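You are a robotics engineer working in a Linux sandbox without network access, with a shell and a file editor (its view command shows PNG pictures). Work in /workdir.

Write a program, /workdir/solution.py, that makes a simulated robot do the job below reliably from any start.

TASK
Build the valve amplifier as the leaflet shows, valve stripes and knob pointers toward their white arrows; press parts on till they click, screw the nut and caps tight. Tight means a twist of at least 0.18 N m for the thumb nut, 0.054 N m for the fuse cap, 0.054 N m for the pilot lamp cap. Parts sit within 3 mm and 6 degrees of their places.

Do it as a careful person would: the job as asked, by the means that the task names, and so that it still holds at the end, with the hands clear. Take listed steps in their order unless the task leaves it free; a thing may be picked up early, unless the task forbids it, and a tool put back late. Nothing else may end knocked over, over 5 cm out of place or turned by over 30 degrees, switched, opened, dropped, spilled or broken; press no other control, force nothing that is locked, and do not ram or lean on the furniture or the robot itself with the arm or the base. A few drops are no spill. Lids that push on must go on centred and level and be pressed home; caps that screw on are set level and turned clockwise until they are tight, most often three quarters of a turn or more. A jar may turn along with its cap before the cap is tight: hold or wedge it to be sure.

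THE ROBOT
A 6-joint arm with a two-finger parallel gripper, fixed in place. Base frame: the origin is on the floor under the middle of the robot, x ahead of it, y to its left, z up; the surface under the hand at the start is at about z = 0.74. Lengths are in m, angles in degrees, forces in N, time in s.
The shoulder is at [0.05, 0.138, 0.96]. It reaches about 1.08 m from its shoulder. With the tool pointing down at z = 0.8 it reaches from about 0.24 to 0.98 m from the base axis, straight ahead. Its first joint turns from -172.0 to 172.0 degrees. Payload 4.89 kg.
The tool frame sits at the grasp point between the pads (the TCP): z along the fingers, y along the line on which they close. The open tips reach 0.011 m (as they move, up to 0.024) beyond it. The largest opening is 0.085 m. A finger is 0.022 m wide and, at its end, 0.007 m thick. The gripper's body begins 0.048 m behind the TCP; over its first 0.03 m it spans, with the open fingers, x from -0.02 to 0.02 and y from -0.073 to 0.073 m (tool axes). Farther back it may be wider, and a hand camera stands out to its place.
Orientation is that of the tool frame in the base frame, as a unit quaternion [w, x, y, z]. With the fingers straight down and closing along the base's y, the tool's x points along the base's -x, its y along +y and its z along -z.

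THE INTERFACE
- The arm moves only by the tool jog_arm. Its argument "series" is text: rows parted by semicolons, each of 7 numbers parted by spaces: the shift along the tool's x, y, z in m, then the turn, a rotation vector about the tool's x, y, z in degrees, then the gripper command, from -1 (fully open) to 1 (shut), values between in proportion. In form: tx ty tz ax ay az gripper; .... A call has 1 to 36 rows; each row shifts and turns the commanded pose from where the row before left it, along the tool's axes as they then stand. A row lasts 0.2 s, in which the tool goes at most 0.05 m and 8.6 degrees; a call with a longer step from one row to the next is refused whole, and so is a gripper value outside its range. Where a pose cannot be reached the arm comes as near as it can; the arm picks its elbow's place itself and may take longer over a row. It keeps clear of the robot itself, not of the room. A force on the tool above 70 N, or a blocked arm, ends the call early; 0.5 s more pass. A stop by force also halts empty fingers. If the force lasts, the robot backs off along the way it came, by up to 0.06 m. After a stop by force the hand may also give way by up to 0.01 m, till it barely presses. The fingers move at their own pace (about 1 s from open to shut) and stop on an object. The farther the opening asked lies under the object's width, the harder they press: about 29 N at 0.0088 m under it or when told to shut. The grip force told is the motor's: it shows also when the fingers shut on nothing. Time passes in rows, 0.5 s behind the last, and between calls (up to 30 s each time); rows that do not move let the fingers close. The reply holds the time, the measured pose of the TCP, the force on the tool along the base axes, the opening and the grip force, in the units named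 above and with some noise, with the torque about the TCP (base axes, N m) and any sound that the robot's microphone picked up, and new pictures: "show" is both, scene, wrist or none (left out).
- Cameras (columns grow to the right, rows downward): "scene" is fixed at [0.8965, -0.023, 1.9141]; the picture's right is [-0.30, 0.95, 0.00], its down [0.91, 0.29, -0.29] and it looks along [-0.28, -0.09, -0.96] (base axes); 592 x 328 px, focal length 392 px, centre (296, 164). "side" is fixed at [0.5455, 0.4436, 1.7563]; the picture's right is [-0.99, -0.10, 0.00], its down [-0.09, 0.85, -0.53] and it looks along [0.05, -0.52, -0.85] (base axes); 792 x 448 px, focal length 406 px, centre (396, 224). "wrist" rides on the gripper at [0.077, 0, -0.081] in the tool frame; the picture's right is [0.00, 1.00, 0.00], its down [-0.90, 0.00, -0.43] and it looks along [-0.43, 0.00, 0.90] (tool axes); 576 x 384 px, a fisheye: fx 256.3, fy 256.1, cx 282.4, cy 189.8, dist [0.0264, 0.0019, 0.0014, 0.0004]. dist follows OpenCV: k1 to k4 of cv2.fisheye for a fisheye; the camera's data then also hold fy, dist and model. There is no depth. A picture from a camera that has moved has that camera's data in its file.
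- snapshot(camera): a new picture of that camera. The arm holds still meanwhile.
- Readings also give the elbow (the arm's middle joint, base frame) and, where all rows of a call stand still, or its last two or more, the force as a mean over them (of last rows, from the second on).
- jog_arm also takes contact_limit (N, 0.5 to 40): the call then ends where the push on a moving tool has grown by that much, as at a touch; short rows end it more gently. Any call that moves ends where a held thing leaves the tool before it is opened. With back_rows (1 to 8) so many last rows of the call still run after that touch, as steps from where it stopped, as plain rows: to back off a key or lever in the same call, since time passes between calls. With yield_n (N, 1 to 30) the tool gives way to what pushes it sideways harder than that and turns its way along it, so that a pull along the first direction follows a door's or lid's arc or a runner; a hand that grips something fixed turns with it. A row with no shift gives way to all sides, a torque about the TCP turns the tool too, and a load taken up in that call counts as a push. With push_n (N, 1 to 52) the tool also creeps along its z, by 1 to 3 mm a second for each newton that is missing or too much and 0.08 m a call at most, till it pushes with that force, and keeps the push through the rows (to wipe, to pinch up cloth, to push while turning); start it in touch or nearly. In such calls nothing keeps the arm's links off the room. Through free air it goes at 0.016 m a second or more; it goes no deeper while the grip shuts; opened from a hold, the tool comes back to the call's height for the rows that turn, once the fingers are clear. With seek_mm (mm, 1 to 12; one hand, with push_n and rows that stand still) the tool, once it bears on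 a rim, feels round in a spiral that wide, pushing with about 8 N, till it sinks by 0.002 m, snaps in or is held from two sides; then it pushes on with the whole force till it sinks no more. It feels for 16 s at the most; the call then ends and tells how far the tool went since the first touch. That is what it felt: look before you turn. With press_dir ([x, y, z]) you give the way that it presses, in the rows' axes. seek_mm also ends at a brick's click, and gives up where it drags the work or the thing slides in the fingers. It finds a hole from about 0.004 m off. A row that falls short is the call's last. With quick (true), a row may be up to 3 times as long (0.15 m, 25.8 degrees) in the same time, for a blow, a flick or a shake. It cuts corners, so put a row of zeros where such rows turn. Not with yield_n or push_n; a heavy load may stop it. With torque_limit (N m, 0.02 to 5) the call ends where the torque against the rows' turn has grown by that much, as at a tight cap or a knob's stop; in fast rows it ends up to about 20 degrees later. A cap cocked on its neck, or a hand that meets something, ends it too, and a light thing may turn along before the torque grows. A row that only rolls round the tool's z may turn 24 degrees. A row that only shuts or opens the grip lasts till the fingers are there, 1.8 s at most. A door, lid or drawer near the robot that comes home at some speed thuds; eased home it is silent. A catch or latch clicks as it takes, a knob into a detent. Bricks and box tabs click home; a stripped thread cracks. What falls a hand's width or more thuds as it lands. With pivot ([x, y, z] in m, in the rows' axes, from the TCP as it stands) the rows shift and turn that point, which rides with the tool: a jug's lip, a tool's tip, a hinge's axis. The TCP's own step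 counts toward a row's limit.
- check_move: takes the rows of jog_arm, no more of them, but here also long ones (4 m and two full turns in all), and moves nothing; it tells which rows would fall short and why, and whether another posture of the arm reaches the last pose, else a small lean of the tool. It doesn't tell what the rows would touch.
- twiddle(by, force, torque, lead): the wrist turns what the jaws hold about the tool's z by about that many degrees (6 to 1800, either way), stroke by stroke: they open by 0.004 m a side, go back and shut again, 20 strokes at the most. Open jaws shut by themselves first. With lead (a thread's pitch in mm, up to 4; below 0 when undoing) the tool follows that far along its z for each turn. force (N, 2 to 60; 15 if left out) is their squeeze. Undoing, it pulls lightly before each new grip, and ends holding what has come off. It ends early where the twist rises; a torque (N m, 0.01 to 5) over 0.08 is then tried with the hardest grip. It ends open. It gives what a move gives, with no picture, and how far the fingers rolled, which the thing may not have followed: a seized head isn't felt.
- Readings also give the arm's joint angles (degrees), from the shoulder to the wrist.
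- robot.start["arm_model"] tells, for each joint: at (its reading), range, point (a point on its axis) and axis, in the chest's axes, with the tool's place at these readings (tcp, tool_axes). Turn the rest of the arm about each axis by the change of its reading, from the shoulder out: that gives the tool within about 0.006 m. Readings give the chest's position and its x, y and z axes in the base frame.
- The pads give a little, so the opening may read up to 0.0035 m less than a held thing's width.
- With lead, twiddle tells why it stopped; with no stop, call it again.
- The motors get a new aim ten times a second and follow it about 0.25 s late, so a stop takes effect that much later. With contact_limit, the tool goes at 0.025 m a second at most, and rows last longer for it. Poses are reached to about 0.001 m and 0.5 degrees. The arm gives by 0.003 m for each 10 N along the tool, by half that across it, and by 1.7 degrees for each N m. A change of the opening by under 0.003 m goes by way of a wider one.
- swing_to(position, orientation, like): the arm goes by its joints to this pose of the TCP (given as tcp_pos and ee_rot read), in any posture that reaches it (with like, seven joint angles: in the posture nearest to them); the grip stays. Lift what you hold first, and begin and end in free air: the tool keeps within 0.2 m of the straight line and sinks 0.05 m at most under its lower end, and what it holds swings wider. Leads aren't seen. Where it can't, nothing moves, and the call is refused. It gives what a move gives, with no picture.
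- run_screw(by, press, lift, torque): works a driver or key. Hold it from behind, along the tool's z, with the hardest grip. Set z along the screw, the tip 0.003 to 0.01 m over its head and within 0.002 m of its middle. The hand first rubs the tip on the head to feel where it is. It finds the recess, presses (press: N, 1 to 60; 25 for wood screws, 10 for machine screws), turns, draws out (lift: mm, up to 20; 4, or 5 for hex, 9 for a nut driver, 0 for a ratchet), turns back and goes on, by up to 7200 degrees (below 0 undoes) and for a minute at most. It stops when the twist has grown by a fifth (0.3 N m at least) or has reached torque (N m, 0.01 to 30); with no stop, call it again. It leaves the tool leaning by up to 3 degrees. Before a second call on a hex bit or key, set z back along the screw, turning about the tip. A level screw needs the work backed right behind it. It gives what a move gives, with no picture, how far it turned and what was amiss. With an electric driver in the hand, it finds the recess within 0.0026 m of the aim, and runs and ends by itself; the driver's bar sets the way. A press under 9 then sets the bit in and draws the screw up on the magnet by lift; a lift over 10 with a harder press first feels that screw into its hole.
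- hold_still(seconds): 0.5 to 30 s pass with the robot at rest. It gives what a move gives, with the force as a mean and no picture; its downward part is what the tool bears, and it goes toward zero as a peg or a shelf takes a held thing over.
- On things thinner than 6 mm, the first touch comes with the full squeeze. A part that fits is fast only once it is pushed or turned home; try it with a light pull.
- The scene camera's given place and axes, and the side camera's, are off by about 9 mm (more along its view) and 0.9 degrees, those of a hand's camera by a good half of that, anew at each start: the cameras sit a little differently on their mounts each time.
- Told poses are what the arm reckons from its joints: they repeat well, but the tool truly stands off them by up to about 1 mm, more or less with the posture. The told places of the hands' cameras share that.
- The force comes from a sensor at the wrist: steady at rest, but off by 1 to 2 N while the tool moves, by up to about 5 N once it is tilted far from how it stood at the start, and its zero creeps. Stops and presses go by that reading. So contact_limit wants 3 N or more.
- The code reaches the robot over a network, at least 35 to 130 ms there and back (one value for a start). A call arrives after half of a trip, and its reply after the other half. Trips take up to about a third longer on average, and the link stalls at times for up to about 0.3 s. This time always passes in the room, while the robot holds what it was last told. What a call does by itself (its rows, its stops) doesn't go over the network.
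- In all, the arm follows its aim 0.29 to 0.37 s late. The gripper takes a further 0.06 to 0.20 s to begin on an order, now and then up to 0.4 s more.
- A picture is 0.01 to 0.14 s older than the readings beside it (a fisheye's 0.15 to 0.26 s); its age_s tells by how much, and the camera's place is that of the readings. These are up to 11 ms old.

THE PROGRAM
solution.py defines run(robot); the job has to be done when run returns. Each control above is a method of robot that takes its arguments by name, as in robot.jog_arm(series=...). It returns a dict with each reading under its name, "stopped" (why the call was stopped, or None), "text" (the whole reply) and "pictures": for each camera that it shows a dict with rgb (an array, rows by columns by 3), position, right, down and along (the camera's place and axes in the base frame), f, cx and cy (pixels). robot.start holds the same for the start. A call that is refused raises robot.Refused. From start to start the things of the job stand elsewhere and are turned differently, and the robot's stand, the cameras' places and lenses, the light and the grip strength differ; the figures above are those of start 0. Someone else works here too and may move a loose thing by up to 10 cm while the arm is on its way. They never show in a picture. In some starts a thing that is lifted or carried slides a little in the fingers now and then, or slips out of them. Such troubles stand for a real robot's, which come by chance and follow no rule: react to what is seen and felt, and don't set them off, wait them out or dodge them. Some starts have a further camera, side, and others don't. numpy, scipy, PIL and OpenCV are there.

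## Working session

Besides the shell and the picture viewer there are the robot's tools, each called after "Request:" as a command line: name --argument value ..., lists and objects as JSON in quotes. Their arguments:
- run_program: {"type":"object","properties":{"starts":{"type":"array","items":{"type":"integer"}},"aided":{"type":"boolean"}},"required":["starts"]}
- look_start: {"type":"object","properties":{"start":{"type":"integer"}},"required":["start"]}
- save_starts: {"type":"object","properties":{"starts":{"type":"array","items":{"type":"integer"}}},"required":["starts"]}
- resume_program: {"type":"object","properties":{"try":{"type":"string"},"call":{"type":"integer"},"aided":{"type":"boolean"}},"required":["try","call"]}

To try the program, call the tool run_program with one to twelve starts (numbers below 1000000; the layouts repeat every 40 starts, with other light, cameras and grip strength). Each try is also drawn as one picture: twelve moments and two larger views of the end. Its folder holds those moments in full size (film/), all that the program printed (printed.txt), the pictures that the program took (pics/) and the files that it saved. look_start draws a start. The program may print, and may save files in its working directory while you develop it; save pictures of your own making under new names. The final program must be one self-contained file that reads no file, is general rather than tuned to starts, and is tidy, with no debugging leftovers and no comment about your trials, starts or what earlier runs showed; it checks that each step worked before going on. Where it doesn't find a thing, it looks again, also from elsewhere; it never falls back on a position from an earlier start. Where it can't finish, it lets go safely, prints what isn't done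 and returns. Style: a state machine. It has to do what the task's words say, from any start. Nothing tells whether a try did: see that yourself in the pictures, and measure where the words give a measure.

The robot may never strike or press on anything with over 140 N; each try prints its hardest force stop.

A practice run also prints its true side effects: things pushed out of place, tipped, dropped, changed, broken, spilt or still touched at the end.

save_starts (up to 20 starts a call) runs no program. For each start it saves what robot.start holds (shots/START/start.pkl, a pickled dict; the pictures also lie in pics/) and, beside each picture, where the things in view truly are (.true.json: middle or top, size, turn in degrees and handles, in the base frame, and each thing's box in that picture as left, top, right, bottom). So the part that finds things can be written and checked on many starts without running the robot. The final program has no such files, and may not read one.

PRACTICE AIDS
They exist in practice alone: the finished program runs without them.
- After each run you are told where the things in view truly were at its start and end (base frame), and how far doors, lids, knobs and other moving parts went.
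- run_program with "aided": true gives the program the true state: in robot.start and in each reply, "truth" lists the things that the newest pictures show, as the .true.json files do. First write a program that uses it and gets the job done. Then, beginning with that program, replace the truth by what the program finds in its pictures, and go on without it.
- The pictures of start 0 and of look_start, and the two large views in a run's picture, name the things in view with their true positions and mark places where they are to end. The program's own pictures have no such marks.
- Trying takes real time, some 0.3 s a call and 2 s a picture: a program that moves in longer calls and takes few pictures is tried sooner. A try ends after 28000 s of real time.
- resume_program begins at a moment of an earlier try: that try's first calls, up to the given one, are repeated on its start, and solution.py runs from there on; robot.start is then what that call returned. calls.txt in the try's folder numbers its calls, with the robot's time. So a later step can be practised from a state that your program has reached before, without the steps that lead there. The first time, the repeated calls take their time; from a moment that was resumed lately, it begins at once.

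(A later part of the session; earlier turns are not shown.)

```bash
cd /workdir && sed -n 1,280p src/p_job.py
```

```text
# ---------------------------------------------------------------- the job

def slides(kind):
    """How a part may have moved in the fingers, each way with the gain in fit that it takes to believe it.

    It hardly moves, it sinks, it swings between the pads, or, if it has a round belly, it rolls.
    """
    depth = min(kind.height - kind.tips * MM, 0.024)
    ways = [(0.0, dict(x=0.002, y=0.001)), (0.1, dict(x=0.002, y=0.001, z=depth)),
            (0.16, dict(x=0.012, z=0.012, lean=10)), (0.14, dict(x=0.004, y=0.008, lean=4, roll=9))]
    return ways if kind is RECTIFIER else ways[:3]


class Job:
    """The state machine. Each state is a method that gives the state to follow."""

    def __init__(self, robot):
        self.arm, self.camera, self.world = Arm(robot), Camera(), World()
        self.todo, self.faults = list(STEPS), []
        self.views, self.doubtful = [], []
        self.part = self.grasp = None
        self.held = None      # the held part's pose from the tool
        self.width = 0.0      # what the fingers measured when they shut on it
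        self.spin = 0.0       # the heading of its mark from the tool
        self.turned = 0.0     # how far it has been screwed on
        self.fallen = set()   # the kinds of which one may have fallen over
        self.failed = []      # the grips that were blocked in this step
        self.empty = []       # the places where the part was sought in vain in this step
        self.tries = Counter()

    def run(self):
        state = self.survey
        while state:
            try:
                state = state()
            except Trouble as trouble:
                print(f"{state.__name__}: {trouble}")
                state = self.report if state == self.finish else self.recover

    @property
    def step(self):
        return self.todo[0]

    def attempt(self, what, limit):
        """Counts a try at something in this step, and tells whether it is still allowed."""
        self.tries[what] += 1
        return self.tries[what] <= limit

    # ------------------------------------------------------------ moving and looking

    def look(self):
        return View(self.arm.picture(), self.camera, self.arm.pose, self.arm.width)

    def route_to(self, goal):
        width, load = self.arm.opening, np.zeros((0, 3))
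        if self.held:
            kind = self.part.kind
            shell = np.vstack([circle(kind.radius, UP * z, 10) for z in np.linspace(0, kind.height, 3)])
            width, load = self.width, self.held.to_world(shell)
        return plan_route(self.world, self.arm.pose, unwound(goal), width, load)

    def travel(self, goal):
        corners = self.route_to(goal)
        if corners is None:
            raise Trouble("there is no free way")
        poses = []
        for start, end in zip(corners, corners[1:]):
            if not close(start, end, 0.002, 1):
                poses += between(start, end, 0.03 if self.held else 0.045) + [end]
        if not self.arm.follow(poses or corners[-1:]):
            raise Trouble(f"the arm did not get there ({self.arm.reply['stopped']})")

    def rise(self, height, **options):
        if not self.arm.move(self.arm.pose.raised(height), step=0.012, **options):
            raise Trouble(f"the hand did not come up ({self.arm.reply['stopped']})")

    def feel_down(self, depth, step=0.002):
        """Lowers the tool until it meets something. Tells whether it went all the way."""
        return self.arm.move(self.arm.pose.raised(-depth), step=step, contact_limit=6)

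    def let_go(self):
        self.held = None
        self.arm.grip(self.width + RELEASE)

    # ------------------------------------------------------------ getting to know the table

    def survey(self):
        """Looks over the table from high up, each time from other places, keeping off the walls seen so far."""
        self.arm.opening = FULL_OPENING
        self.arm.move(self.arm.pose.at_height(1.15))
        self.world, self.views = World(), []
        aside = (0, -8, 8)[self.tries["recover"] % 3]
        for azimuth, lean in np.array([(-8, 0), (-40, 0), (-40, -30), (-8, -30), (24, -30), (24, 0)]) + (aside, 0):
            pose = Pose(along(azimuth) * (0.6 if lean else 0.5) + UP * 1.15, azimuth, lean)
            if self.views and self.world.room(pose, FULL_OPENING) < 0.01:
                continue
            self.arm.move(unwound(pose))
            self.views.append(self.look())
            if len(self.views) == 1:
                balance(self.camera, self.views[0])
            if len(self.views) <= 2:
                self.world.table, self.world.table_half = find_table(self.views)
        self.read_furniture()
        return self.calibrate

    def read_furniture(self):
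        world, plan = self.world, Plan(self.views)
        world.table, world.table_half = find_table(self.views)
        on_table = world.inside_table(plan.points) > 0.04
        world.chassis = world.chassis or find_chassis(plan)
        world.rack = find_rack(plan, on_table)
        world.leaflet = world.chassis and find_leaflet(self.views, world.chassis, on_table)
        if not (world.chassis and world.rack and world.leaflet):
            raise Trouble("the chassis, the rack or the leaflet does not show")

    def calibrate(self):
        """Learns how the camera sits on the hand, from views of the chassis on all sides."""
        chassis = self.world.chassis
        views = [view for view in self.views if spacing(view.at, chassis.at) < 0.6]
        base = base_angle(chassis.at)
        for height, turns in ((0.98, (135, 45, -45, -135)), (0.885, (-135, -45, 45, 135))):
            for yaw in base + np.array(turns):
                poses = (Pose(chassis.at + along(yaw) * shift, yaw).at_height(height) for shift in (0.03, 0.0, -0.04))
                pose = next((pose for pose in poses if self.world.room(pose, FULL_OPENING) > 0.02), None)
                if pose and self.route_to(pose):
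                    self.travel(pose)
                    views.append(self.look())
        self.world.chassis, miss = calibrate(views, self.camera, chassis)
        if miss > 0.4:
            raise Trouble("the views of the chassis do not agree")
        self.camera.doubt = 3
        return self.take_stock

    def take_stock(self):
        self.read_furniture()
        world = self.world
        world.parts = [Part(kind, world.in_rack(slot), "rack", 1.0) for kind, slot in RACK_SLOTS]
        self.doubtful = refresh(self.views, world, (0.62, -0.25), (0.55, 0.7))
        world.map_table(Plan(self.views))
        self.views = []
        return self.choose

    # ------------------------------------------------------------ fetching a part

    def choose(self):
        """Picks the part for the next step, the likeliest and nearest of its kind."""
        if not self.todo:
            return self.finish
        self.world.sort_twins()
        parts = [part for part in self.world.parts if part.kind is self.step.kind and part.place in ("loose", "rack")]
        if not parts or self.part and self.part.place == "lost" and self.tries["search"] < 6:
            return self.search
        if self.part not in parts:
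            self.part = max(parts, key=lambda part: (min(part.score, 0.5), -np.hypot(*part.pose.at[:2])))
        return self.approach

    def search(self):
        """Looks for a missing part: where something like it showed, where it last was, then all over the table."""
        if not self.attempt("search", 40):
            return self.finish
        kind, count, world = self.step.kind, self.tries["search"] - 1, self.world
        hints = [part.pose.at for part in self.doubtful if part.kind.colour == kind.colour and part.score > 0.24]
        last = self.part.pose if self.part and self.part.kind.colour == kind.colour else world.chassis
        points = search_points(world, [last.at] if kind in self.fallen else hints[:4], last.at_height(TABLE).at)
        if count >= len(points):
            self.fallen.add(kind)
        point = points[count % len(points)]
        pose = vantage(world, point, (0.0, 70.0, -70.0)[count % 3])
        if pose is None:
            return self.search
        self.arm.opening = FULL_OPENING
        self.travel(pose)
        if kind not in self.fallen:
            refresh([self.look()], world, point[:2], (0.25, 0.25))
        elif found := find_lost(self.look(), world, self.step, point, self.empty):
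            self.part = found
            world.parts.append(found)
        return self.choose

    def approach(self):
        """Goes over the part and looks at it and at what stands round it."""
        if not self.attempt("approach", 24):
            return self.finish
        part, arm = self.part, self.arm
        grasp = plan_grasp(self.world, part, self.step, arm.pose, self.failed)
        if grasp is None:
            return self.make_room
        arm.opening = max(grasp.opening, 0.04)
        try:
            self.travel(above(grasp.pose, part))
        except Trouble:
            self.failed.append(grasp.pose)
            raise
        if not (self.inspect_racked if part.place == "rack" else self.inspect_loose)(self.look()):
            return self.choose
        self.grasp = plan_grasp(self.world, part, self.step, arm.pose, self.failed)
        if self.grasp is None or not close(above(self.grasp.pose, part), arm.pose, 0.012, 30):
            return self.approach
        return self.pick

    def make_room(self):
        """Turns to a part that stands in the way of the chosen one, so that it is moved aside first."""
        other = next(in_the_way(self.world, self.part, self.step, self.arm.pose), None)
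        if other is None:
            self.failed = []
            if self.part.place == "loose":
                self.world.forget(self.part)
            raise Trouble(f"there is no room to grip the {self.part.kind.name}")
        self.part = other
        return self.approach

    def inspect_loose(self, view):
        """Measures the chosen part from close by. Tells whether it is there and is the right one."""
        part, world, wanted = self.part, self.world, self.part.kind
        unsteady = part.fallen or part.kind not in LOOSE
        if not unsteady:
            refresh([view], world, part.pose.at[:2], (0.16, 0.16))
        for cap, knob in TWINS:
            if part.kind in (cap, knob) and not part.pose.lean:
                pose = examine([view], world, knob, part.pose, x=0.008, y=0.008).pose
                part.contrast = read_mark(view, knob, pose)[1]
        world.sort_twins()
        if unsteady:
            seen = find_near(view, world, part)
        else:
            seen = examine([view], world, part.kind, Pose(part.pose.at), x=0.008, y=0.008)
            seen = seen if seen.score > 0.33 else None
        if seen is None or part not in world.parts:
            world.forget(part)
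            self.empty += [part.point(0.5)] * part.fallen
            return False
        facing, part.pose, part.score = part.pose.yaw, seen.pose, seen.score
        if part.kind.mark and not part.pose.lean:
            yaw, part.contrast = read_mark(view, part.kind, part.pose)
            legible = part.contrast > LEGIBLE[part.kind.mark]
            part.pose = replace(part.pose, yaw=yaw if legible else facing + 110.0)
            if not legible and part.kind is wanted:
                part.fallen = True
                return False
        return part.kind is wanted

    def inspect_racked(self, view):
        part, world = self.part, self.world
        rack, score = align([view], RACK_OUTLINE, world.rack, x=0.004, y=0.004, yaw=1.5)
        if score < 0.35:
            self.find_again("rack")
            return False
        world.carry_along("rack", rack)
        pose, score = align([view], part_outline(part.kind), Pose(part.pose.at), x=0.002, y=0.002, pull=0.05)
        if score > 0.4:
            part.pose = replace(pose, yaw=part.pose.yaw)
        if part.kind.mark:
            yaw, contrast = read_mark(view, part.kind, pose)
            if contrast > LEGIBLE[part.kind.mark]:
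                part.pose = replace(pose, yaw=yaw)
        return True

    def find_again(self, place):
        """Looks from higher up for the chassis or the rack, which is not where it was."""
        point = getattr(self.world, place).at
        for side in (0.0, 60.0, -60.0):
            pose = vantage(self.world, point, side)
            if pose is None:
                continue
            self.travel(pose.at_height(1.1))
            view = self.look()
            plan = Plan([view], point[:2], (0.32, 0.32))
            if place == "rack":
                found = find_rack(plan, self.world.inside_table(plan.points) > 0.04)
            elif found := find_chassis(plan):
                found = relocate(view, found, found.at) or found
            if found:
                return self.world.carry_along(place, found)
        raise Trouble(f"the {place} does not show")

    def close_on(self, grasp):
        """Lowers the fingers round the part and shuts them."""
        part, arm = self.part, self.arm
```

```bash
cd /workdir && sed -n 280,560p src/p_job.py
```

```text
        part, arm = self.part, self.arm
        arm.opening = grasp.opening
        arm.settle(above(grasp.pose, part))
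        self.feel_down(arm.pose.at[2] - grasp.pose.at[2], step=0.005)
        if arm.pose.at[2] > grasp.pose.at[2] + 0.003:
            self.failed.append(grasp.pose)
            raise Trouble("the fingers met something on the way down")
        width = part.kind.width * MM
        arm.grip(width - SQUEEZE)
        least, most = (0.8 * width, 2 * part.kind.radius) if grasp.tilt else (width, width)
        if not least - 0.0025 < arm.width < most + 0.0025:
            if part.kind is LAMP_CAP and not grasp.tilt and abs(arm.width - RED_KNOB.width * MM) < 0.0015:
                part.contrast = np.inf   # its width tells that it is the knob
            elif not self.attempt("miss", 1):
                self.empty.append(part.point(0.5))
                self.lose()
            raise Trouble(f"the fingers did not close on the {part.kind.name}")
        tool = arm.pose
        self.held = Pose(tool.to_local(part.pose.at) * [1, 0, 1], 0.0, grasp.tilt - tool.lean)
        self.width, self.spin, part.place = arm.width, part.pose.yaw - tool.yaw, "hand"

    def same_grip(self, tolerance=0.0025):
        return abs(self.arm.width - self.width) < tolerance

    def lose(self):
        """Gives the part up as fallen, somewhere near the hand."""
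        self.world.forget(self.part)
        self.fallen.add(self.part.kind)
        self.held, self.part.pose, self.part.place = None, self.arm.pose, "lost"
        self.tries["search"] = 0

    def pick(self):
        self.close_on(self.grasp)
        self.rise(0.03, contact_limit=20)
        return self.aim if self.grasp.direct else self.set_down

    def resting_places(self):
        """Poses in which to leave the held part on a bare patch of the table, the best first."""
        world, yaw = self.world, self.arm.pose.yaw
        radius = np.hypot(*world.bare[:, :2].T)
        spots = world.bare[(radius > 0.42) & (radius < 0.78) & world.in_work_area(world.bare)]
        cost = spacing(spots, self.arm.pose.at) + 5 * ramp(world.gap(spots + UP * 0.005), 0.085, 0.03) \
            + ramp(world.wall_gap(spots), 0.2, 0.1) + ramp(world.inside_table(spots), 0.1, 0.05)
        return [self.part.kind.resting(spot, yaw + turn, self.grasp.righted)
                for spot in spots[np.argsort(cost)][:600:10] for turn in sorted(steps(180.0, 45.0), key=abs)]

    def set_down(self):
        """Leaves the part where it can be gripped afresh, and righted if it still lies."""
        part, world = self.part, self.world
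        for place in self.resting_places():
            tool = off_floor(unwound(holding(self.held, place)), self.width, TABLE + 0.002)
            after = Part(part.kind, Pose(place.at, place.yaw + 180.0 * (place.lean < 0), abs(place.lean)))
            if after.pose.lean <= STEEP:
                after.pose = Pose(place.at, place.yaw + self.spin).at_height(TABLE)
            if world.room(tool, self.width + RELEASE) > 0.01 and self.route_to(tool.raised(0.08)) \
                    and (not after.pose.lean or any(righting_grips(world, after, tool))):
                break
        else:
            raise Trouble("there is no free place for it")
        self.travel(tool.raised(0.08))
        self.arm.settle(tool.raised(0.04), contact_limit=6)
        self.feel_down(0.06, step=0.003)
        self.let_go()
        part.pose, part.place = after.pose, "loose"
        self.rise(0.05)
        return self.choose

    # ------------------------------------------------------------ fitting it

    @property
    def foot_height(self):
        """Of the held part, in millimetres above the plate."""
        return (self.arm.pose.to_world(self.held.at)[2] - self.world.chassis.at[2]) / MM

    @property
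    def on_fitting(self):
        """Whether the held part has been started on its fitting."""
        over = spacing(self.arm.pose.at, seat_point(self.world, self.step)) < 0.015
        return over and self.foot_height < self.step.entry + 5

    def tool_for(self, height, yaw):
        """The tool's pose that has the held part over its place. A mark decides the yaw."""
        step = self.step
        if step.kind.mark:
            yaw += wrap(self.world.chassis.yaw + step.facing - self.spin - yaw)
        return holding(self.held, Pose(seat_point(self.world, step, height), yaw))

    def measure_held(self, view, far):
        """Finds how the part sits in the fingers now; `far` if it may have slid a long way."""
        kind, tool = self.part.kind, view.tool
        if not self.arm.laden:
            raise Trouble(f"the {kind.name} is no longer in the fingers")
        self.width = self.arm.width
        if kind in (BULB, FUSE):
            return
        expected, fits = Pose(tool.to_world(self.held.at), *tool.angles + self.held.angles), []
        for margin, spans in slides(kind)[:None if far else 1]:
            pose, score = align([view], part_outline(kind), expected, **spans, pull=0.03)
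            yaw, contrast = read_mark(view, kind, pose) if kind.mark else (tool.yaw, 1.0)
            fits.append((score - margin + 0.3 * min(contrast, 0.7), pose, score, yaw, contrast))
        _, pose, score, yaw, contrast = max(fits, key=lambda fit: fit[0])
        if score < 0.22 or contrast < LEGIBLE[kind.mark]:
            raise Trouble(f"the {kind.name} does not show well in the fingers")
        self.held, self.spin = Pose(tool.to_local(pose.at), *pose.angles - tool.angles), yaw - tool.yaw

    def aim(self):
        """Holds the part just over its place, and measures both in one picture."""
        if not self.attempt("aim", 12):
            return self.finish
        step, world, arm = self.step, self.world, self.arm
        if not self.same_grip(0.0015):
            self.measure_held(self.look(), far=True)
        yaws = [arm.pose.yaw] if step.kind.mark else arm.pose.yaw + steps(180.0, 15.0)
        costs = [placing_cost(world, step, tool) + abs(unwound(tool).yaw - arm.pose.yaw) / 150
                 for tool in (self.tool_for(step.seat, yaw) for yaw in yaws)]
        if min(costs) == np.inf:
            return self.set_down
        self.travel(self.tool_for(max(step.entry + 14, 26), yaws[np.argmin(costs)]))
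        view = self.look()
        self.measure_held(view, far=True)
        if chassis := relocate(view, world.chassis, seat_point(world, step)):
            world.carry_along("chassis", chassis)
        elif self.attempt("find the chassis", 1 + self.tries["withdraw"]):
            self.find_again("chassis")
            return self.aim
        goal = self.tool_for(self.foot_height, arm.pose.yaw)
        return self.insert if close(goal, arm.pose, 0.005, 8) else self.aim

    def insert(self):
        """Lowers the part on to its seat, and feels round for the way in if it sticks."""
        step, arm = self.step, self.arm
        arm.sounds.clear()
        arm.settle(self.tool_for(step.entry + 5, arm.pose.yaw), contact_limit=6)
        if step.kind.mark:
            self.feel_down((self.foot_height - step.seat - 6) * MM)
            self.true_up()
        for seek in (0, 3, 5, None):
            self.feel_down((self.foot_height - step.seat + 4) * MM)
            if not self.same_grip():
                raise Trouble(f"the {step.kind.name} is not in the fingers as it was")
            if self.foot_height < step.seat + 2.5 - 1.5 * min(step.kind.tips, 0):
                return {"click": self.press, "screw": self.screw}.get(step.fastening, self.release)
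            if seek:
                arm.send([[0] * 6] * 3, push_n=8, seek_mm=seek)
        return self.withdraw

    def true_up(self):
        """Turns the part, started on its fitting, till its mark points at the arrow."""
        for _ in range(3):
            self.measure_held(self.look(), far=False)
            error = wrap(self.world.chassis.yaw + self.step.facing - self.spin - self.arm.pose.yaw)
            if abs(error) > 0.7:
                self.arm.move(replace(self.arm.pose, yaw=self.arm.pose.yaw + error))
            if abs(error) < 2.5:
                return
        raise Trouble("its mark does not come to the arrow")

    def press(self):
        """Pushes the part home, a little harder each time, till it clicks."""
        start = self.arm.pose
        for depth in (0.004, 0.008):
            pushed = start.raised(-depth)
            self.arm.follow([*between(start, pushed, 0.0015), pushed, pushed, *between(pushed, start, 0.003)])
            if any("snap" in sound for sound in self.arm.sounds):
                return self.release
        return self.withdraw

    def screw(self):
        """Turns the part till it is tight. If that comes far too soon it is cocked, and is undone."""
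        step, arm = self.step, self.arm
        thread = 360.0 * step.travel / step.pitch
        for margin in (0.06,) * (1 + int(thread / 1000)) + (0.04, 0.025):
            arm.call("twiddle", by=1080, force=15, torque=step.torque + margin, lead=step.pitch)
            arm.opening = arm.width
            self.turned += abs(arm.reply.get("fingers rolled", 0.0))
            if "torque asked" in (arm.reply["stopped"] or ""):
                if self.turned > 0.5 * thread:
                    return self.release
                arm.call("twiddle", by=-self.turned - 180.0, force=15, lead=-step.pitch)
                self.turned = 0.0
                break
        arm.grip(step.kind.width * MM - SQUEEZE)
        return self.withdraw

    def withdraw(self):
        """Lifts the part off for a new try. One that is on its seat and holds against a light pull is fast."""
        if not self.attempt("withdraw", 5):
            return self.finish
        step, height = self.step, self.foot_height
        if self.arm.move(self.arm.pose.raised((step.entry + 8 - height) * MM), step=0.002, contact_limit=8):
            return self.aim
        if not self.arm.laden:
            raise Trouble(f"the {step.kind.name} stayed behind")
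        if step.fastening == "click" and self.foot_height < step.seat + 3:
            return self.release
        return self.screw if step.fastening == "screw" else self.withdraw

    def release(self):
        part, step = self.part, self.step
        self.let_go()
        part.pose = Pose(seat_point(self.world, step, step.seat - step.travel), self.world.chassis.yaw + step.facing)
        part.place = "chassis"
        self.rise(max(part.kind.height - part.kind.tips * MM + 0.012, 0.035))
        return self.check

    def check(self):
        """Looks whether the part sits where it should; if it doesn't seem to, the fingers have to tell."""
        part, view = self.part, self.look()
        self.world.carry_along("chassis", relocate(view, self.world.chassis, part.pose.at) or self.world.chassis)
        expected = Pose(part.pose.at, view.tool.yaw)
        pose, score = align([view], part_outline(part.kind), expected, y=0.001, z=0.008, pull=0.03)
        if (score < 0.3 or pose.at[2] > part.pose.at[2] + 0.0025) and self.attempt("regrip", 2):
            return self.regrip
        if part.kind.mark and abs(error := wrap(read_mark(view, part.kind, pose)[0] - part.pose.yaw)) > 6:
            self.faults.append(f"the {part.kind.name} has clicked in {error:.0f} degrees off its arrow")
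        self.todo.pop(0)
        self.tries.clear()
        self.part, self.turned, self.failed, self.empty = None, 0.0, [], []
        return self.choose

    def regrip(self):
        """Takes hold of the part in its place again, to fasten it or to fit it anew."""
        part = self.part
        self.grasp = Grasp(grip_pose(part.kind, part.pose.raised(-min(part.kind.tips * MM, 0)).at, self.arm.pose.yaw),
                           self.width + RELEASE)
        self.close_on(self.grasp)
        return self.screw if self.step.fastening == "screw" else self.withdraw

    # ------------------------------------------------------------ trouble, and the end

    def recover(self):
        """Goes on with the part if the fingers still have it, and otherwise looks for it again."""
        arm, part = self.arm, self.part
        if not self.attempt("recover", 10):
            return self.finish
        if not self.world.parts:
            return self.survey
        if self.held and arm.laden:
            if self.on_fitting:
                return self.withdraw
            return self.aim if self.grasp.direct and self.tries["recover"] % 2 else self.set_down
        if part and part.place in ("hand", "chassis"):
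            self.lose()
        arm.grip(max(arm.opening, arm.width + 0.008))
        arm.move(lifted(arm.pose, 0.9), step=0.012)
        return self.choose

    def finish(self):
        """Leaves a part that is still in the fingers at rest, and takes the hand clear."""
        if self.held and not self.on_fitting:
            with suppress(Trouble):
                self.set_down()
        if self.held:
            self.feel_down(self.arm.pose.at[2] - TABLE, step=0.004)
            self.let_go()
        self.arm.move(lifted(self.arm.pose, 1.05), step=0.02)
        return self.report

    def report(self):
        for fault in self.faults + [f"the {step.kind.name} is not fitted" for step in self.todo]:
            print(f"not done: {fault}")


def run(robot):
    Job(robot).run()
```

Request:
run_program --starts '[56,57,59,61,62,63,64,66]'

```text
start 56: the program ran to its end; ended at 1148 s after 400 calls; force stops 0; side effects: none; picture: runs/031_start56/film.png
truly, at the start (base frame, m): amplifier chassis middle [0.681, -0.115, 0.793], turned -91.0 degrees; ring transformer middle [0.464, -0.173, 0.755], turned -153.0 degrees; clamping washer middle [0.611, 0.249, 0.773], turned -81.0 degrees; fuse middle [0.621, 0.186, 0.768], turned -81.0 degrees; rectifier valve middle [0.601, 0.312, 0.802], turned -61.0 degrees; power valve middle [0.679, 0.259, 0.794], turned -96.0 degrees; power valve middle [0.669, 0.323, 0.794], turned -51.0 degrees; small valve middle [0.699, 0.133, 0.783], turned -106.0 degrees; small valve middle [0.631, 0.122, 0.783], turned -71.0 degrees; valve shield middle [0.664, -0.624, 0.772], turned -91.0 degrees; valve shield middle [0.629, -0.334, 0.772], turned 107.0 degrees; can capacitor middle [0.62, -0.566,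 0.765], turned -3.0 degrees; can capacitor middle [0.697, -0.423, 0.765], turned 14.0 degrees; red knob middle [0.557, -0.56, 0.75], turned 16.0 degrees; cream knob middle [0.729, -0.325, 0.75], turned 47.0 degrees; cream knob middle [0.562, -0.488, 0.75], turned 141.0 degrees
truly, at the end (base frame, m): amplifier chassis middle [0.68, -0.114, 0.793], turned -91.0 degrees; ring transformer middle [0.741, -0.001, 0.812], turned 101.0 degrees; clamping washer middle [0.741, -0.001, 0.828], turned -138.0 degrees; fuse middle [0.669, 0.015, 0.814], turned -111.0 degrees; rectifier valve middle [0.747, -0.081, 0.84], turned -92.0 degrees; power valve middle [0.745, -0.156, 0.832], turned -92.0 degrees; power valve middle [0.743, -0.231, 0.832], turned -90.0 degrees; small valve middle [0.675, -0.238, 0.821], turned -90.0 degrees; small valve middle [0.677, -0.17, 0.821], turned -91.0 degrees; valve shield middle [0.675, -0.238, 0.829], turned -60.0 degrees; valve shield middle [0.677, -0.17, 0.829], turned 122.0 degrees; can capacitor middle [0.678, -0.106, 0.821], turned -19.0 degrees; can capacitor middle [0.677, -0.046, 0.821], turned 14.0 degrees; red knob middle [0.613, -0.058, 0.81], turned -91.0 degrees; cream knob middle [0.61, -0.178, 0.81], turned -92.0 degrees; cream knob middle [0.612, -0.118, 0.81], turned -90.0 degrees
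left 0 [] 9pick:the fingers did not close on the cream knob; 19set_down

start 57: the program ran to its end; ended at 1104 s after 390 calls; force stops 0; side effects: none; picture: runs/031_start57/film.png
truly, at the start (base frame, m): amplifier chassis middle [0.509, -0.117, 0.793], turned 0.0 degrees; ring transformer middle [0.568, -0.571, 0.755], turned 125.0 degrees; clamping washer middle [0.463, 0.191, 0.773], turned -98.0 degrees; fuse middle [0.454, 0.128, 0.768], turned -98.0 degrees; rectifier valve middle [0.472, 0.255, 0.802], turned -78.0 degrees; power valve middle [0.53, 0.182, 0.794], turned -113.0 degrees; power valve middle [0.539, 0.245, 0.794], turned -68.0 degrees; small valve middle [0.512, 0.055, 0.783], turned -123.0 degrees; small valve middle [0.445, 0.065, 0.783], turned -88.0 degrees; valve shield middle [0.486, -0.306, 0.772], turned -159.0 degrees; valve shield middle [0.724, -0.405, 0.772], turned -79.0 degrees; can capacitor middle [0.688, -0.689, 0.765], turned -112.0 degrees; can capacitor middle [0.656, -0.269, 0.765], turned 80.0 degrees; red knob middle [0.517, -0.372, 0.75], turned -34.0 degrees; cream knob middle [0.578, -0.314, 0.75], turned 51.0 degrees; cream knob middle [0.79, -0.48, 0.75], turned -13.0 degrees
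truly, at the end (base frame, m): amplifier chassis middle [0.509, -0.117, 0.793], turned 0.0 degrees; ring transformer middle [0.394, -0.058, 0.812], turned 125.0 degrees; clamping washer middle [0.393, -0.058, 0.828], turned -147.0 degrees; fuse middle [0.379, -0.131, 0.814], turned -128.0 degrees; rectifier valve middle [0.474, -0.051, 0.84], turned -1.0 degrees; power valve middle [0.549, -0.051, 0.832], turned 0.0 degrees; power valve middle [0.624, -0.051, 0.832], turned -1.0 degrees; small valve middle [0.633, -0.119, 0.821], turned 0.0 degrees; small valve middle [0.565, -0.119, 0.821], turned -1.0 degrees; valve shield middle [0.565, -0.119, 0.829], turned -159.0 degrees; valve shield middle [0.633, -0.119, 0.829], turned -109.0 degrees; can capacitor middle [0.501, -0.119, 0.821], turned -114.0 degrees; can capacitor middle [0.441, -0.121, 0.821], turned 80.0 degrees; red knob middle [0.454, -0.185, 0.81], turned -1.0 degrees; cream knob middle [0.514, -0.185, 0.81], turned 0.0 degrees; cream knob middle [0.574, -0.185, 0.81], turned 0.0 degrees
left 0 [] 12set_down

start 59: the program ran to its end; ended at 1114 s after 395 calls; force stops 0; side effects: none; picture: runs/031_start59/film.png
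truly, at the start (base frame, m): amplifier chassis middle [0.533, -0.057, 0.793], turned 29.0 degrees; ring transformer middle [0.662, -0.279, 0.755], turned -80.0 degrees; clamping washer middle [0.581, 0.279, 0.773], turned -88.0 degrees; fuse middle [0.583, 0.216, 0.768], turned -88.0 degrees; rectifier valve middle [0.579, 0.343, 0.802], turned -68.0 degrees; power valve middle [0.649, 0.282, 0.794], turned -103.0 degrees; power valve middle [0.647, 0.346, 0.794], turned -58.0 degrees; small valve middle [0.653, 0.154, 0.783], turned -113.0 degrees; small valve middle [0.585, 0.152, 0.783], turned -78.0 degrees; valve shield middle [0.669, -0.415, 0.772], turned 2.0 degrees; valve shield middle [0.512, -0.479, 0.772], turned -126.0 degrees; can capacitor middle [0.595, -0.345, 0.765], turned 177.0 degrees; can capacitor middle [0.559, -0.56, 0.765], turned 174.0 degrees; red knob middle [0.823, -0.333, 0.75], turned -100.0 degrees; cream knob middle [0.769, -0.195, 0.75], turned -24.0 degrees; cream knob middle [0.532, -0.252, 0.75], turned 84.0 degrees
truly, at the end (base frame, m): amplifier chassis middle [0.533, -0.056, 0.793], turned 28.0 degrees; ring transformer middle [0.404, -0.06, 0.812], turned -80.0 degrees; clamping washer middle [0.404, -0.061, 0.828], turned -120.0 degrees; fuse middle [0.425, -0.131, 0.814], turned -88.0 degrees; rectifier valve middle [0.471, -0.015, 0.84], turned 28.0 degrees; power valve middle [0.537, 0.021, 0.832], turned 28.0 degrees; power valve middle [0.602, 0.056, 0.832], turned 28.0 degrees; small valve middle [0.643, 0.001, 0.821], turned 29.0 degrees; small valve middle [0.583, -0.032, 0.821], turned 28.0 degrees; valve shield middle [0.643, 0.001, 0.829], turned 3.0 degrees; valve shield middle [0.583, -0.032, 0.829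], turned -126.0 degrees; can capacitor middle [0.475, -0.092, 0.821], turned 177.0 degrees; can capacitor middle [0.527, -0.062, 0.821], turned 173.0 degrees; red knob middle [0.517, -0.142, 0.81], turned 29.0 degrees; cream knob middle [0.622, -0.085, 0.81], turned 29.0 degrees; cream knob middle [0.57, -0.114, 0.81], turned 29.0 degrees
left 0 [] 7aim:the part has slipped out of the fingers; 7search

start 61: the program ran to its end; ended at 1095 s after 400 calls; force stops 0; side effects: none; picture: runs/031_start61/film.png
truly, at the start (base frame, m): amplifier chassis middle [0.631, -0.122, 0.793], turned -92.0 degrees; ring transformer middle [0.602, -0.459, 0.755], turned -102.0 degrees; clamping washer middle [0.629, 0.247, 0.773], turned -92.0 degrees; fuse middle [0.626, 0.183, 0.768], turned -92.0 degrees; rectifier valve middle [0.631, 0.311, 0.802], turned -72.0 degrees; power valve middle [0.697, 0.245, 0.794], turned -107.0 degrees; power valve middle [0.699, 0.309, 0.794], turned -62.0 degrees; small valve middle [0.692, 0.117, 0.783], turned -117.0 degrees; small valve middle [0.624, 0.119, 0.783], turned -82.0 degrees; valve shield middle [0.687, -0.38, 0.772], turned -89.0 degrees; valve shield middle [0.592, -0.563, 0.772], turned 159.0 degrees; can capacitor middle [0.466, -0.301, 0.765], turned 40.0 degrees; can capacitor middle [0.683, -0.584, 0.765], turned 44.0 degrees; red knob middle [0.808, -0.527, 0.75], turned -20.0 degrees; cream knob middle [0.527, -0.356, 0.75], turned -62.0 degrees; cream knob middle [0.377, -0.593, 0.75], turned -39.0 degrees
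truly, at the end (base frame, m): amplifier chassis middle [0.63, -0.122, 0.793], turned -91.0 degrees; ring transformer middle [0.691, -0.009, 0.812], turned 168.0 degrees; clamping washer middle [0.691, -0.009, 0.828], turned -65.0 degrees; rectifier valve middle [0.696, -0.089, 0.84], turned -93.0 degrees; power valve middle [0.695, -0.164, 0.832], turned -91.0 degrees; power valve middle [0.693, -0.239, 0.832], turned -91.0 degrees; small valve middle [0.624, -0.246, 0.821], turned -91.0 degrees; small valve middle [0.626, -0.178, 0.821], turned -91.0 degrees; valve shield middle [0.626, -0.178, 0.829], turned -93.0 degrees; valve shield middle [0.624, -0.246, 0.829], turned -171.0 degrees; can capacitor middle [0.627, -0.054, 0.821], turned 175.0 degrees; can capacitor middle [0.628, -0.114, 0.821], turned 29.0 degrees; red knob middle [0.563, -0.066, 0.81], turned -91.0 degrees; cream knob middle [0.561, -0.126, 0.81], turned -91.0 degrees; cream knob middle [0.56, -0.186, 0.81], turned -91.0 degrees; black knob middle [0.558, -0.246, 0.81], turned -90.0 degrees
left 0 [] 7set_down

start 62: the program ran to its end; ended at 1255 s after 462 calls; force stops 0; side effects: none; picture: runs/031_start62/film.png
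truly, at the start (base frame, m): amplifier chassis middle [0.532, -0.101, 0.793], turned -13.0 degrees; ring transformer middle [0.545, -0.46, 0.755], turned 158.0 degrees; clamping washer middle [0.459, 0.237, 0.773], turned -77.0 degrees; fuse middle [0.474, 0.175, 0.768], turned -77.0 degrees; rectifier valve middle [0.445, 0.3, 0.802], turned -57.0 degrees; power valve middle [0.525, 0.253, 0.794], turned -92.0 degrees; power valve middle [0.511, 0.315, 0.794], turned -47.0 degrees; small valve middle [0.554, 0.128, 0.783], turned -102.0 degrees; small valve middle [0.488, 0.113, 0.783], turned -67.0 degrees; valve shield middle [0.627, -0.617, 0.772], turned -82.0 degrees; valve shield middle [0.775, -0.528, 0.772], turned 18.0 degrees; can capacitor middle [0.525, -0.619, 0.765], turned 163.0 degrees; can capacitor middle [0.323, -0.374, 0.765], turned -113.0 degrees; red knob middle [0.658, -0.518, 0.75], turned 68.0 degrees; cream knob middle [0.464, -0.567, 0.75], turned 75.0 degrees; cream knob middle [0.548, -0.299, 0.75], turned -158.0 degrees
truly, at the end (base frame, m): amplifier chassis middle [0.532, -0.1, 0.793], turned -13.0 degrees; ring transformer middle [0.432, -0.018, 0.812], turned 156.0 degrees; clamping washer middle [0.432, -0.018, 0.828], turned -75.0 degrees; fuse middle [0.402, -0.085, 0.814], turned -92.0 degrees; rectifier valve middle [0.512, -0.028, 0.84], turned -13.0 degrees; power valve middle [0.585, -0.045, 0.832], turned -13.0 degrees; power valve middle [0.659, -0.062, 0.832], turned -13.0 degrees; small valve middle [0.652, -0.13, 0.821], turned -14.0 degrees; small valve middle [0.586, -0.115, 0.821], turned -13.0 degrees; valve shield middle [0.586, -0.115, 0.829], turned -84.0 degrees; valve shield middle [0.652, -0.13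, 0.829], turned 2.0 degrees; can capacitor middle [0.524, -0.101, 0.821], turned 148.0 degrees; can capacitor middle [0.465, -0.089, 0.821], turned -114.0 degrees; red knob middle [0.463, -0.154, 0.81], turned -13.0 degrees; cream knob middle [0.58, -0.181, 0.81], turned -12.0 degrees; cream knob middle [0.521, -0.168, 0.81], turned -12.0 degrees
left 0 [] 2aim:the part has slipped out of the fingers; 2search; 12set_down; 18set_down*2; 18aim:the part has slipped out of the fingers; 18search*2

start 63: the program ran to its end; ended at 1205 s after 427 calls; force stops 0; side effects: none; picture: runs/031_start63/film.png
truly, at the start (base frame, m): amplifier chassis middle [0.641, -0.068, 0.793], turned 4.0 degrees; ring transformer middle [0.465, -0.361, 0.755], turned 128.0 degrees; clamping washer middle [0.507, 0.277, 0.773], turned -98.0 degrees; rectifier valve middle [0.516, 0.34, 0.802], turned -78.0 degrees; power valve middle [0.574, 0.267, 0.794], turned -113.0 degrees; power valve middle [0.583, 0.331, 0.794], turned -68.0 degrees; small valve middle [0.557, 0.14, 0.783], turned -123.0 degrees; small valve middle [0.489, 0.15, 0.783], turned -88.0 degrees; valve shield middle [0.724, -0.39, 0.772], turned 99.0 degrees; valve shield middle [0.895, -0.518, 0.772], turned 14.0 degrees; can capacitor middle [0.5, -0.521, 0.765], turned -18.0 degrees; can capacitor middle [0.576, -0.484, 0.765], turned 109.0 degrees; red knob middle [0.639, -0.286, 0.75], turned -74.0 degrees; cream knob middle [0.649, -0.414, 0.75], turned 59.0 degrees; cream knob middle [0.852, -0.344, 0.75], turned 6.0 degrees; black knob middle [0.438, -0.531, 0.75], turned 90.0 degrees
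truly, at the end (base frame, m): amplifier chassis middle [0.641, -0.067, 0.793], turned 4.0 degrees; ring transformer middle [0.523, -0.017, 0.812], turned 128.0 degrees; clamping washer middle [0.523, -0.017, 0.828], turned -65.0 degrees; rectifier valve middle [0.602, -0.004, 0.84], turned 2.0 degrees; power valve middle [0.677, 0.001, 0.832], turned 3.0 degrees; power valve middle [0.752, 0.006, 0.832], turned 3.0 degrees; small valve middle [0.765, -0.061, 0.821], turned 4.0 degrees; small valve middle [0.697, -0.066, 0.821], turned 3.0 degrees; valve shield middle [0.697, -0.066, 0.829], turned 99.0 degrees; valve shield middle [0.765, -0.061, 0.829], turned 49.0 degrees; can capacitor middle [0.574, -0.076, 0.821], turned -18.0 degrees; can capacitor middle [0.633, -0.07, 0.821], turned 110.0 degrees; red knob middle [0.591, -0.139, 0.81], turned 2.0 degrees; cream knob middle [0.651, -0.135, 0.81], turned 4.0 degrees; cream knob middle [0.711, -0.131, 0.81], turned 3.0 degrees; black knob middle [0.77, -0.127, 0.81], turned 3.0 degrees
left 0 [] 5set_down; 19set_down*2; 19set_down:the part has slipped out of the fingers; 19search*4

start 64: the program ran to its end; ended at 1223 s after 438 calls; force stops 0; side effects: none; picture: runs/031_start64/film.png
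truly, at the start (base frame, m): amplifier chassis middle [0.589, -0.2, 0.793], turned -9.0 degrees; ring transformer middle [0.779, -0.382, 0.755], turned 55.0 degrees; clamping washer middle [0.593, 0.109, 0.773], turned -94.0 degrees; fuse middle [0.588, 0.045, 0.768], turned -94.0 degrees; rectifier valve middle [0.598, 0.173, 0.802], turned -74.0 degrees; power valve middle [0.661, 0.104, 0.794], turned -109.0 degrees; power valve middle [0.666, 0.168, 0.794], turned -64.0 degrees; small valve middle [0.651, -0.024, 0.783], turned -119.0 degrees; small valve middle [0.583, -0.019, 0.783], turned -84.0 degrees; valve shield middle [0.909, -0.529, 0.772], turned 47.0 degrees; valve shield middle [0.785, -0.592, 0.772], turned 148.0 degrees; can capacitor middle [0.718, -0.574, 0.765], turned -14.0 degrees; can capacitor middle [0.575, -0.392, 0.765], turned 37.0 degrees; red knob middle [0.572, -0.513, 0.75], turned 39.0 degrees; cream knob middle [0.695, -0.689, 0.75], turned 77.0 degrees; cream knob middle [0.778, -0.506, 0.75], turned -59.0 degrees
truly, at the end (base frame, m): amplifier chassis middle [0.588, -0.2, 0.793], turned -9.0 degrees; ring transformer middle [0.483, -0.125, 0.812], turned 40.0 degrees; clamping washer middle [0.483, -0.125, 0.828], turned -76.0 degrees; fuse middle [0.458, -0.193, 0.814], turned -109.0 degrees; rectifier valve middle [0.564, -0.129, 0.84], turned -9.0 degrees; power valve middle [0.638, -0.141, 0.832], turned -9.0 degrees; power valve middle [0.712, -0.153, 0.832], turned -9.0 degrees; small valve middle [0.71, -0.221, 0.821], turned -9.0 degrees; small valve middle [0.643, -0.21, 0.821], turned -10.0 degrees; valve shield middle [0.71, -0.221, 0.829], turned 32.0 degrees; valve shield middle [0.643, -0.21, 0.829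], turned 148.0 degrees; can capacitor middle [0.58, -0.2, 0.821], turned -14.0 degrees; can capacitor middle [0.52, -0.193, 0.821], turned 37.0 degrees; red knob middle [0.523, -0.258, 0.81], turned -9.0 degrees; cream knob middle [0.642, -0.277, 0.81], turned -9.0 degrees; cream knob middle [0.582, -0.267, 0.81], turned -9.0 degrees
left 0 [] 5set_down; 9set_down; 18set_down; 19set_down

start 66: the program ran to its end; ended at 1141 s after 410 calls; force stops 0; side effects: none; picture: runs/031_start66/film.png
truly, at the start (base frame, m): amplifier chassis middle [0.732, -0.055, 0.793], turned -90.0 degrees; ring transformer middle [0.642, -0.464, 0.755], turned 157.0 degrees; clamping washer middle [0.598, 0.312, 0.773], turned -112.0 degrees; rectifier valve middle [0.622, 0.371, 0.802], turned -92.0 degrees; power valve middle [0.661, 0.286, 0.794], turned -127.0 degrees; power valve middle [0.685, 0.345, 0.794], turned -82.0 degrees; small valve middle [0.612, 0.167, 0.783], turned -137.0 degrees; small valve middle [0.55, 0.193, 0.783], turned -102.0 degrees; valve shield middle [0.66, -0.377, 0.772], turned 150.0 degrees; valve shield middle [0.725, -0.485, 0.772], turned 117.0 degrees; can capacitor middle [0.566, -0.113, 0.765], turned -149.0 degrees; can capacitor middle [0.809, -0.544, 0.765], turned 166.0 degrees; red knob middle [0.667, -0.293, 0.75], turned 5.0 degrees; cream knob middle [0.487, -0.478, 0.75], turned -85.0 degrees; cream knob middle [0.77, -0.297, 0.75], turned 147.0 degrees; black knob middle [0.565, -0.343, 0.75], turned 22.0 degrees
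truly, at the end (base frame, m): amplifier chassis middle [0.731, -0.055, 0.793], turned -90.0 degrees; ring transformer middle [0.791, 0.06, 0.812], turned 112.0 degrees; clamping washer middle [0.791, 0.059, 0.828], turned -57.0 degrees; rectifier valve middle [0.798, -0.02, 0.84], turned -91.0 degrees; power valve middle [0.797, -0.095, 0.832], turned -90.0 degrees; power valve middle [0.796, -0.17, 0.832], turned -91.0 degrees; small valve middle [0.728, -0.179, 0.821], turned -90.0 degrees; small valve middle [0.729, -0.111, 0.821], turned -89.0 degrees; valve shield middle [0.729, -0.111, 0.829], turned 149.0 degrees; valve shield middle [0.728, -0.179, 0.829], turned 117.0 degrees; can capacitor middle [0.728, 0.013, 0.821], turned -30.0 degrees; can capacitor middle [0.729, -0.047, 0.821], turned 150.0 degrees; red knob middle [0.664, 0.001, 0.81], turned -91.0 degrees; cream knob middle [0.663, -0.059, 0.81], turned -91.0 degrees; cream knob middle [0.663, -0.119, 0.81], turned -90.0 degrees; black knob middle [0.662, -0.179, 0.81], turned -92.0 degrees
left 0 [] 5set_down; 12set_down
```

```bash
cd /workdir && ls runs/031_start62 && cat runs/031_start62/printed.txt | head -20 && head -c 600 runs/031_start62/calls.txt; for r in runs/031_*; do echo $r $(grep -c 'torque asked' $r/trace.txt) $(grep -c snap $r/trace.txt) $(grep -c -i 'thud\|crack' $r/trace.txt); done
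```

```text
calls.txt
film
film.png
pics
printed.txt
solution.py
trace.txt
views.pkl
left 0 [] 2aim:the part has slipped out of the fingers; 2search; 12set_down; 18set_down*2; 18aim:the part has slipped out of the fingers; 18search*2
1 1.3 s jog_arm
2 3.2 s jog_arm
3 4.3 s jog_arm
4 7.1 s jog_arm
5 8.2 s jog_arm
6 10.7 s jog_arm
7 11.8 s jog_arm
8 14.3 s jog_arm
9 15.4 s jog_arm
10 17.9 s jog_arm
11 19.0 s jog_arm
12 20.9 s jog_arm
13 22.0 s jog_arm
14 32.1 s jog_arm
15 33.3 s jog_arm
16 37.0 s jog_arm
17 38.1 s jog_arm
18 41.9 s jog_arm
19 43.0 s jog_arm
20 46.8 s jog_arm
21 47.9 s jog_arm
22 49.6 s jog_arm
23 50.8 s jog_arm
24 54.5 s jog_arm
25 55.6 s jog_arm
26 59.4 s jog_arm
27 60.5 s jog_arm
28 64.3 s jog_arm
29 65.4 s jog_arm
30 82.9 s jog_arm
31 84.0 s jog_arm
32 85.8 s jog_arm
33 86.9 s jog_arm
34 88.0 s jog_arm
35runs/031_start56 3 14 0
runs/031_start57 3 14 0
runs/031_start59 3 14 0
runs/031_start61 3 14 0
runs/031_start62 3 14 0
runs/031_start63 3 14 0
runs/031_start64 3 14 0
runs/031_start66 3 14 0
```

View /workdir/runs/031_start62/film.png

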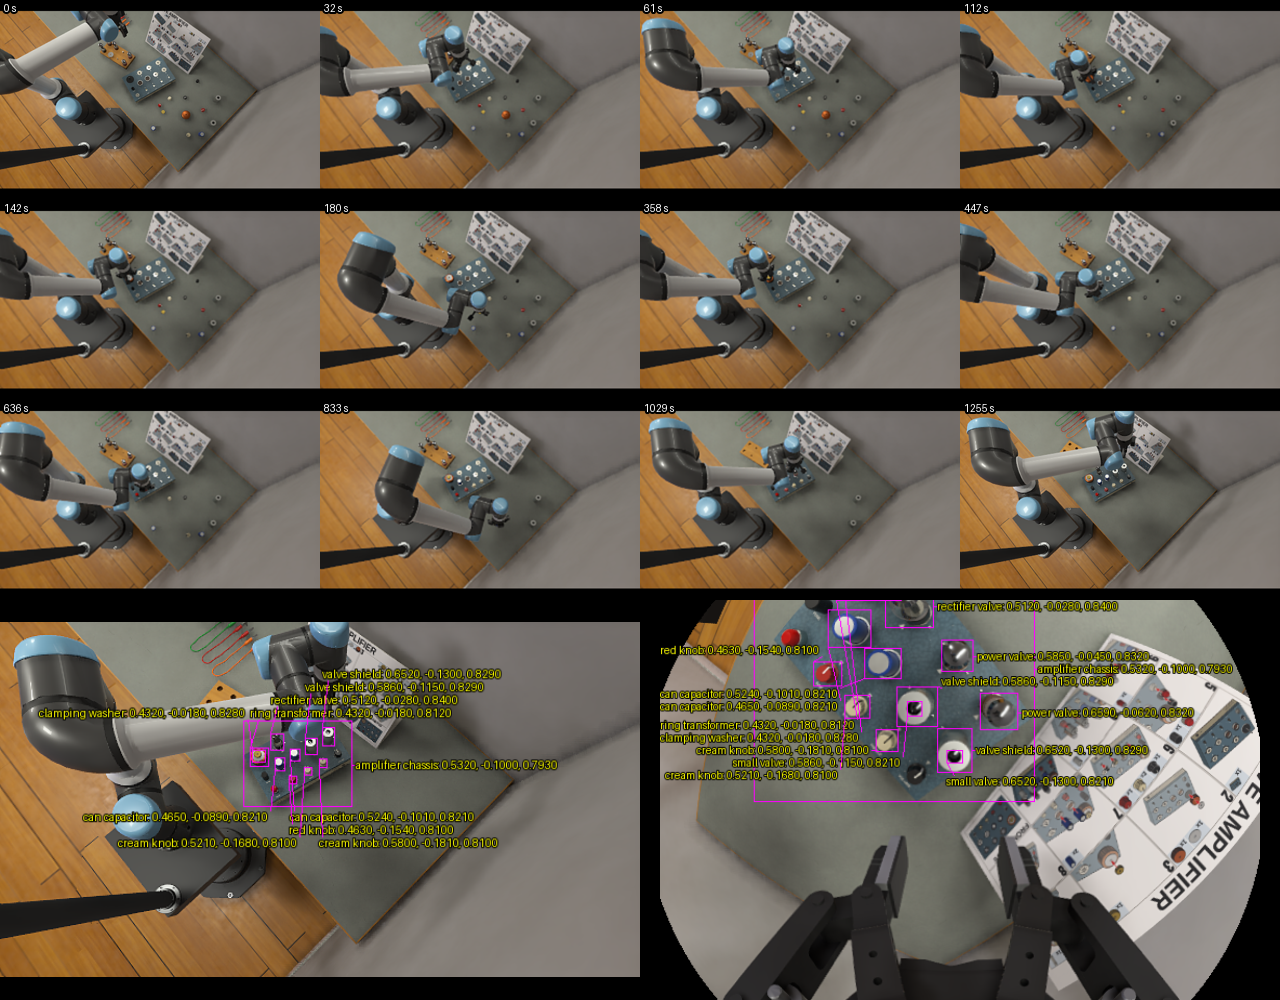

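```bash
cd /workdir && cat dev/lib.py | head -60; ls dev v | head -120
```

```text
import glob,pickle,sys,time
for _f in sorted(glob.glob('/workdir/src/*.py')): exec(compile(open(_f).read(),_f,'exec'))
def datasets(pat='runs/01[45]_*'):
    for d in sorted(glob.glob(pat)):
        try: T,L=pickle.load(open(d+'/log.pkl','rb'))
        except FileNotFoundError: continue
        T=list(T)
        for l in L:
            for t in l[5] or []:
                if not any(spacing(t['centre'],u['centre'])<0.005 for u in T): T.append(t)
        yield d,T,L
def save(n,im): cv2.imwrite('/workdir/v/'+n+'.png',np.clip(im,0,255).astype(np.uint8)[...,::-1] if im.ndim==3 else np.clip(im,0,255).astype(np.uint8))
def tile(T,n):
    T=list(T)
    while len(T)%n: T.append(T[0]*0)
    return np.vstack([np.hstack(T[i:i+n]) for i in range(0,len(T),n)])
def views_of(L,cam=None):
    cam=cam or Camera()
    V=[View(l[1],cam,Pose(l[2],l[3],l[4]),FULL_OPENING) for l in L]
    cam.mat=mat_tint(V[3])
    return V,cam
def world_of(d,L):
    m,mat,ta,ty,half,ca,cy,ra,ry,la,ly=pickle.load(open('/workdir/dev/fixed.pkl','rb'))[d]
    V,cam=views_of(L,Camera(m,mat,4)); W=World(); W.table=Pose(ta,ty); W.table_half=half; W.chassis=Pose(ca,cy); W.rack=Pose(ra,ry); W.leaflet=Pose(la,ly)
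    return V,W
KINDS={k.name:k for k in [s.kind for s in STEPS]}
def PP(t): return t and Pose(*t)
def load_run(d):
    return pickle.load(open(sorted(glob.glob(f'/workdir/runs/{d}*'))[0]+'/views.pkl','rb'))
def cam_of(e): return Camera(e['mount'].copy(),e['cast'] if 'cast' in e else np.zeros(2) if e['mat'] is None else (e['mat']-MAT_TINT)*0.96,3)
def view_at(e):
    pic=dict(e['pic']); pic['rgb']=cv2.imdecode(pic['rgb'],1)
    return View(pic,cam_of(e),PP(e['tool']),e['opening'])
def world_at(e):
    W=World(); W.table=PP(e['table'][0]); W.table_half=e['table'][1]; W.chassis=PP(e['chassis']); W.rack=PP(e['rack']); W.leaflet=PP(e['leaflet'])
    W.parts=[Part(KINDS[n],PP(p),{'table':'loose'}.get(pl,pl)) for n,p,pl in e['parts']]
    return W
def overlay(v,kind,pose,half=45,z=2.5,col=(0,255,0),im=None,c=None):
    c=v.project(pose.to_world(UP*kind.height/2)).astype(int) if c is None else c
    if im is None: im=cv2.resize(cv2.getRectSubPix(v.rgb,(2*half,2*half),(c[0]-0.5,c[1]-0.5)),None,fx=z,fy=z,interpolation=cv2.INTER_CUBIC)
    pts,_=part_outline(kind,bool(pose.lean))(v,pose)
    for p in ((v.project(pose.to_world(pts))-c+half+0.5)*z-0.5)[::2]: cv2.circle(im,tuple(np.round(p).astype(int)),0,col,-1)
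    return im
dev:
boot.py
c1.py
e1.py
e2.py
e3.py
e4.py
e5.py
e6.py
ed.py
expbase.py
fallen.py
fixed.pkl
held.py
kslide.pkl
kslide.py
leaf.py
leaf0.pkl
leaf1.pkl
leafsum.py
lib.py
light.py
mem.py
mk.py
old.py
seg.py
sheet.py
slides.py
spins.py
src_v2
src_v3
src_v4
src_v5
stat.py
stats.py
stock.py
t1.py
t10.py
t11.py
t12.py
t13.py
t14.py
t15.pkl
t15.py
t2.py
t3.py
t4.py
t5.py
t6.py
t7.py
t8.py
t9.py
t_kin.py
tr.sh
trace.py
tune.py
twin.pkl
twin.py
vs.py
vslide.pkl
vslide.py
x1.py
xdrop.py
xslip.py
xwall.py

v:
a.png
b.png
c.png
k.png
l.png
m0.png
m1.png
m2.png
m3.png
r25.png
r50.png
r75.png
```

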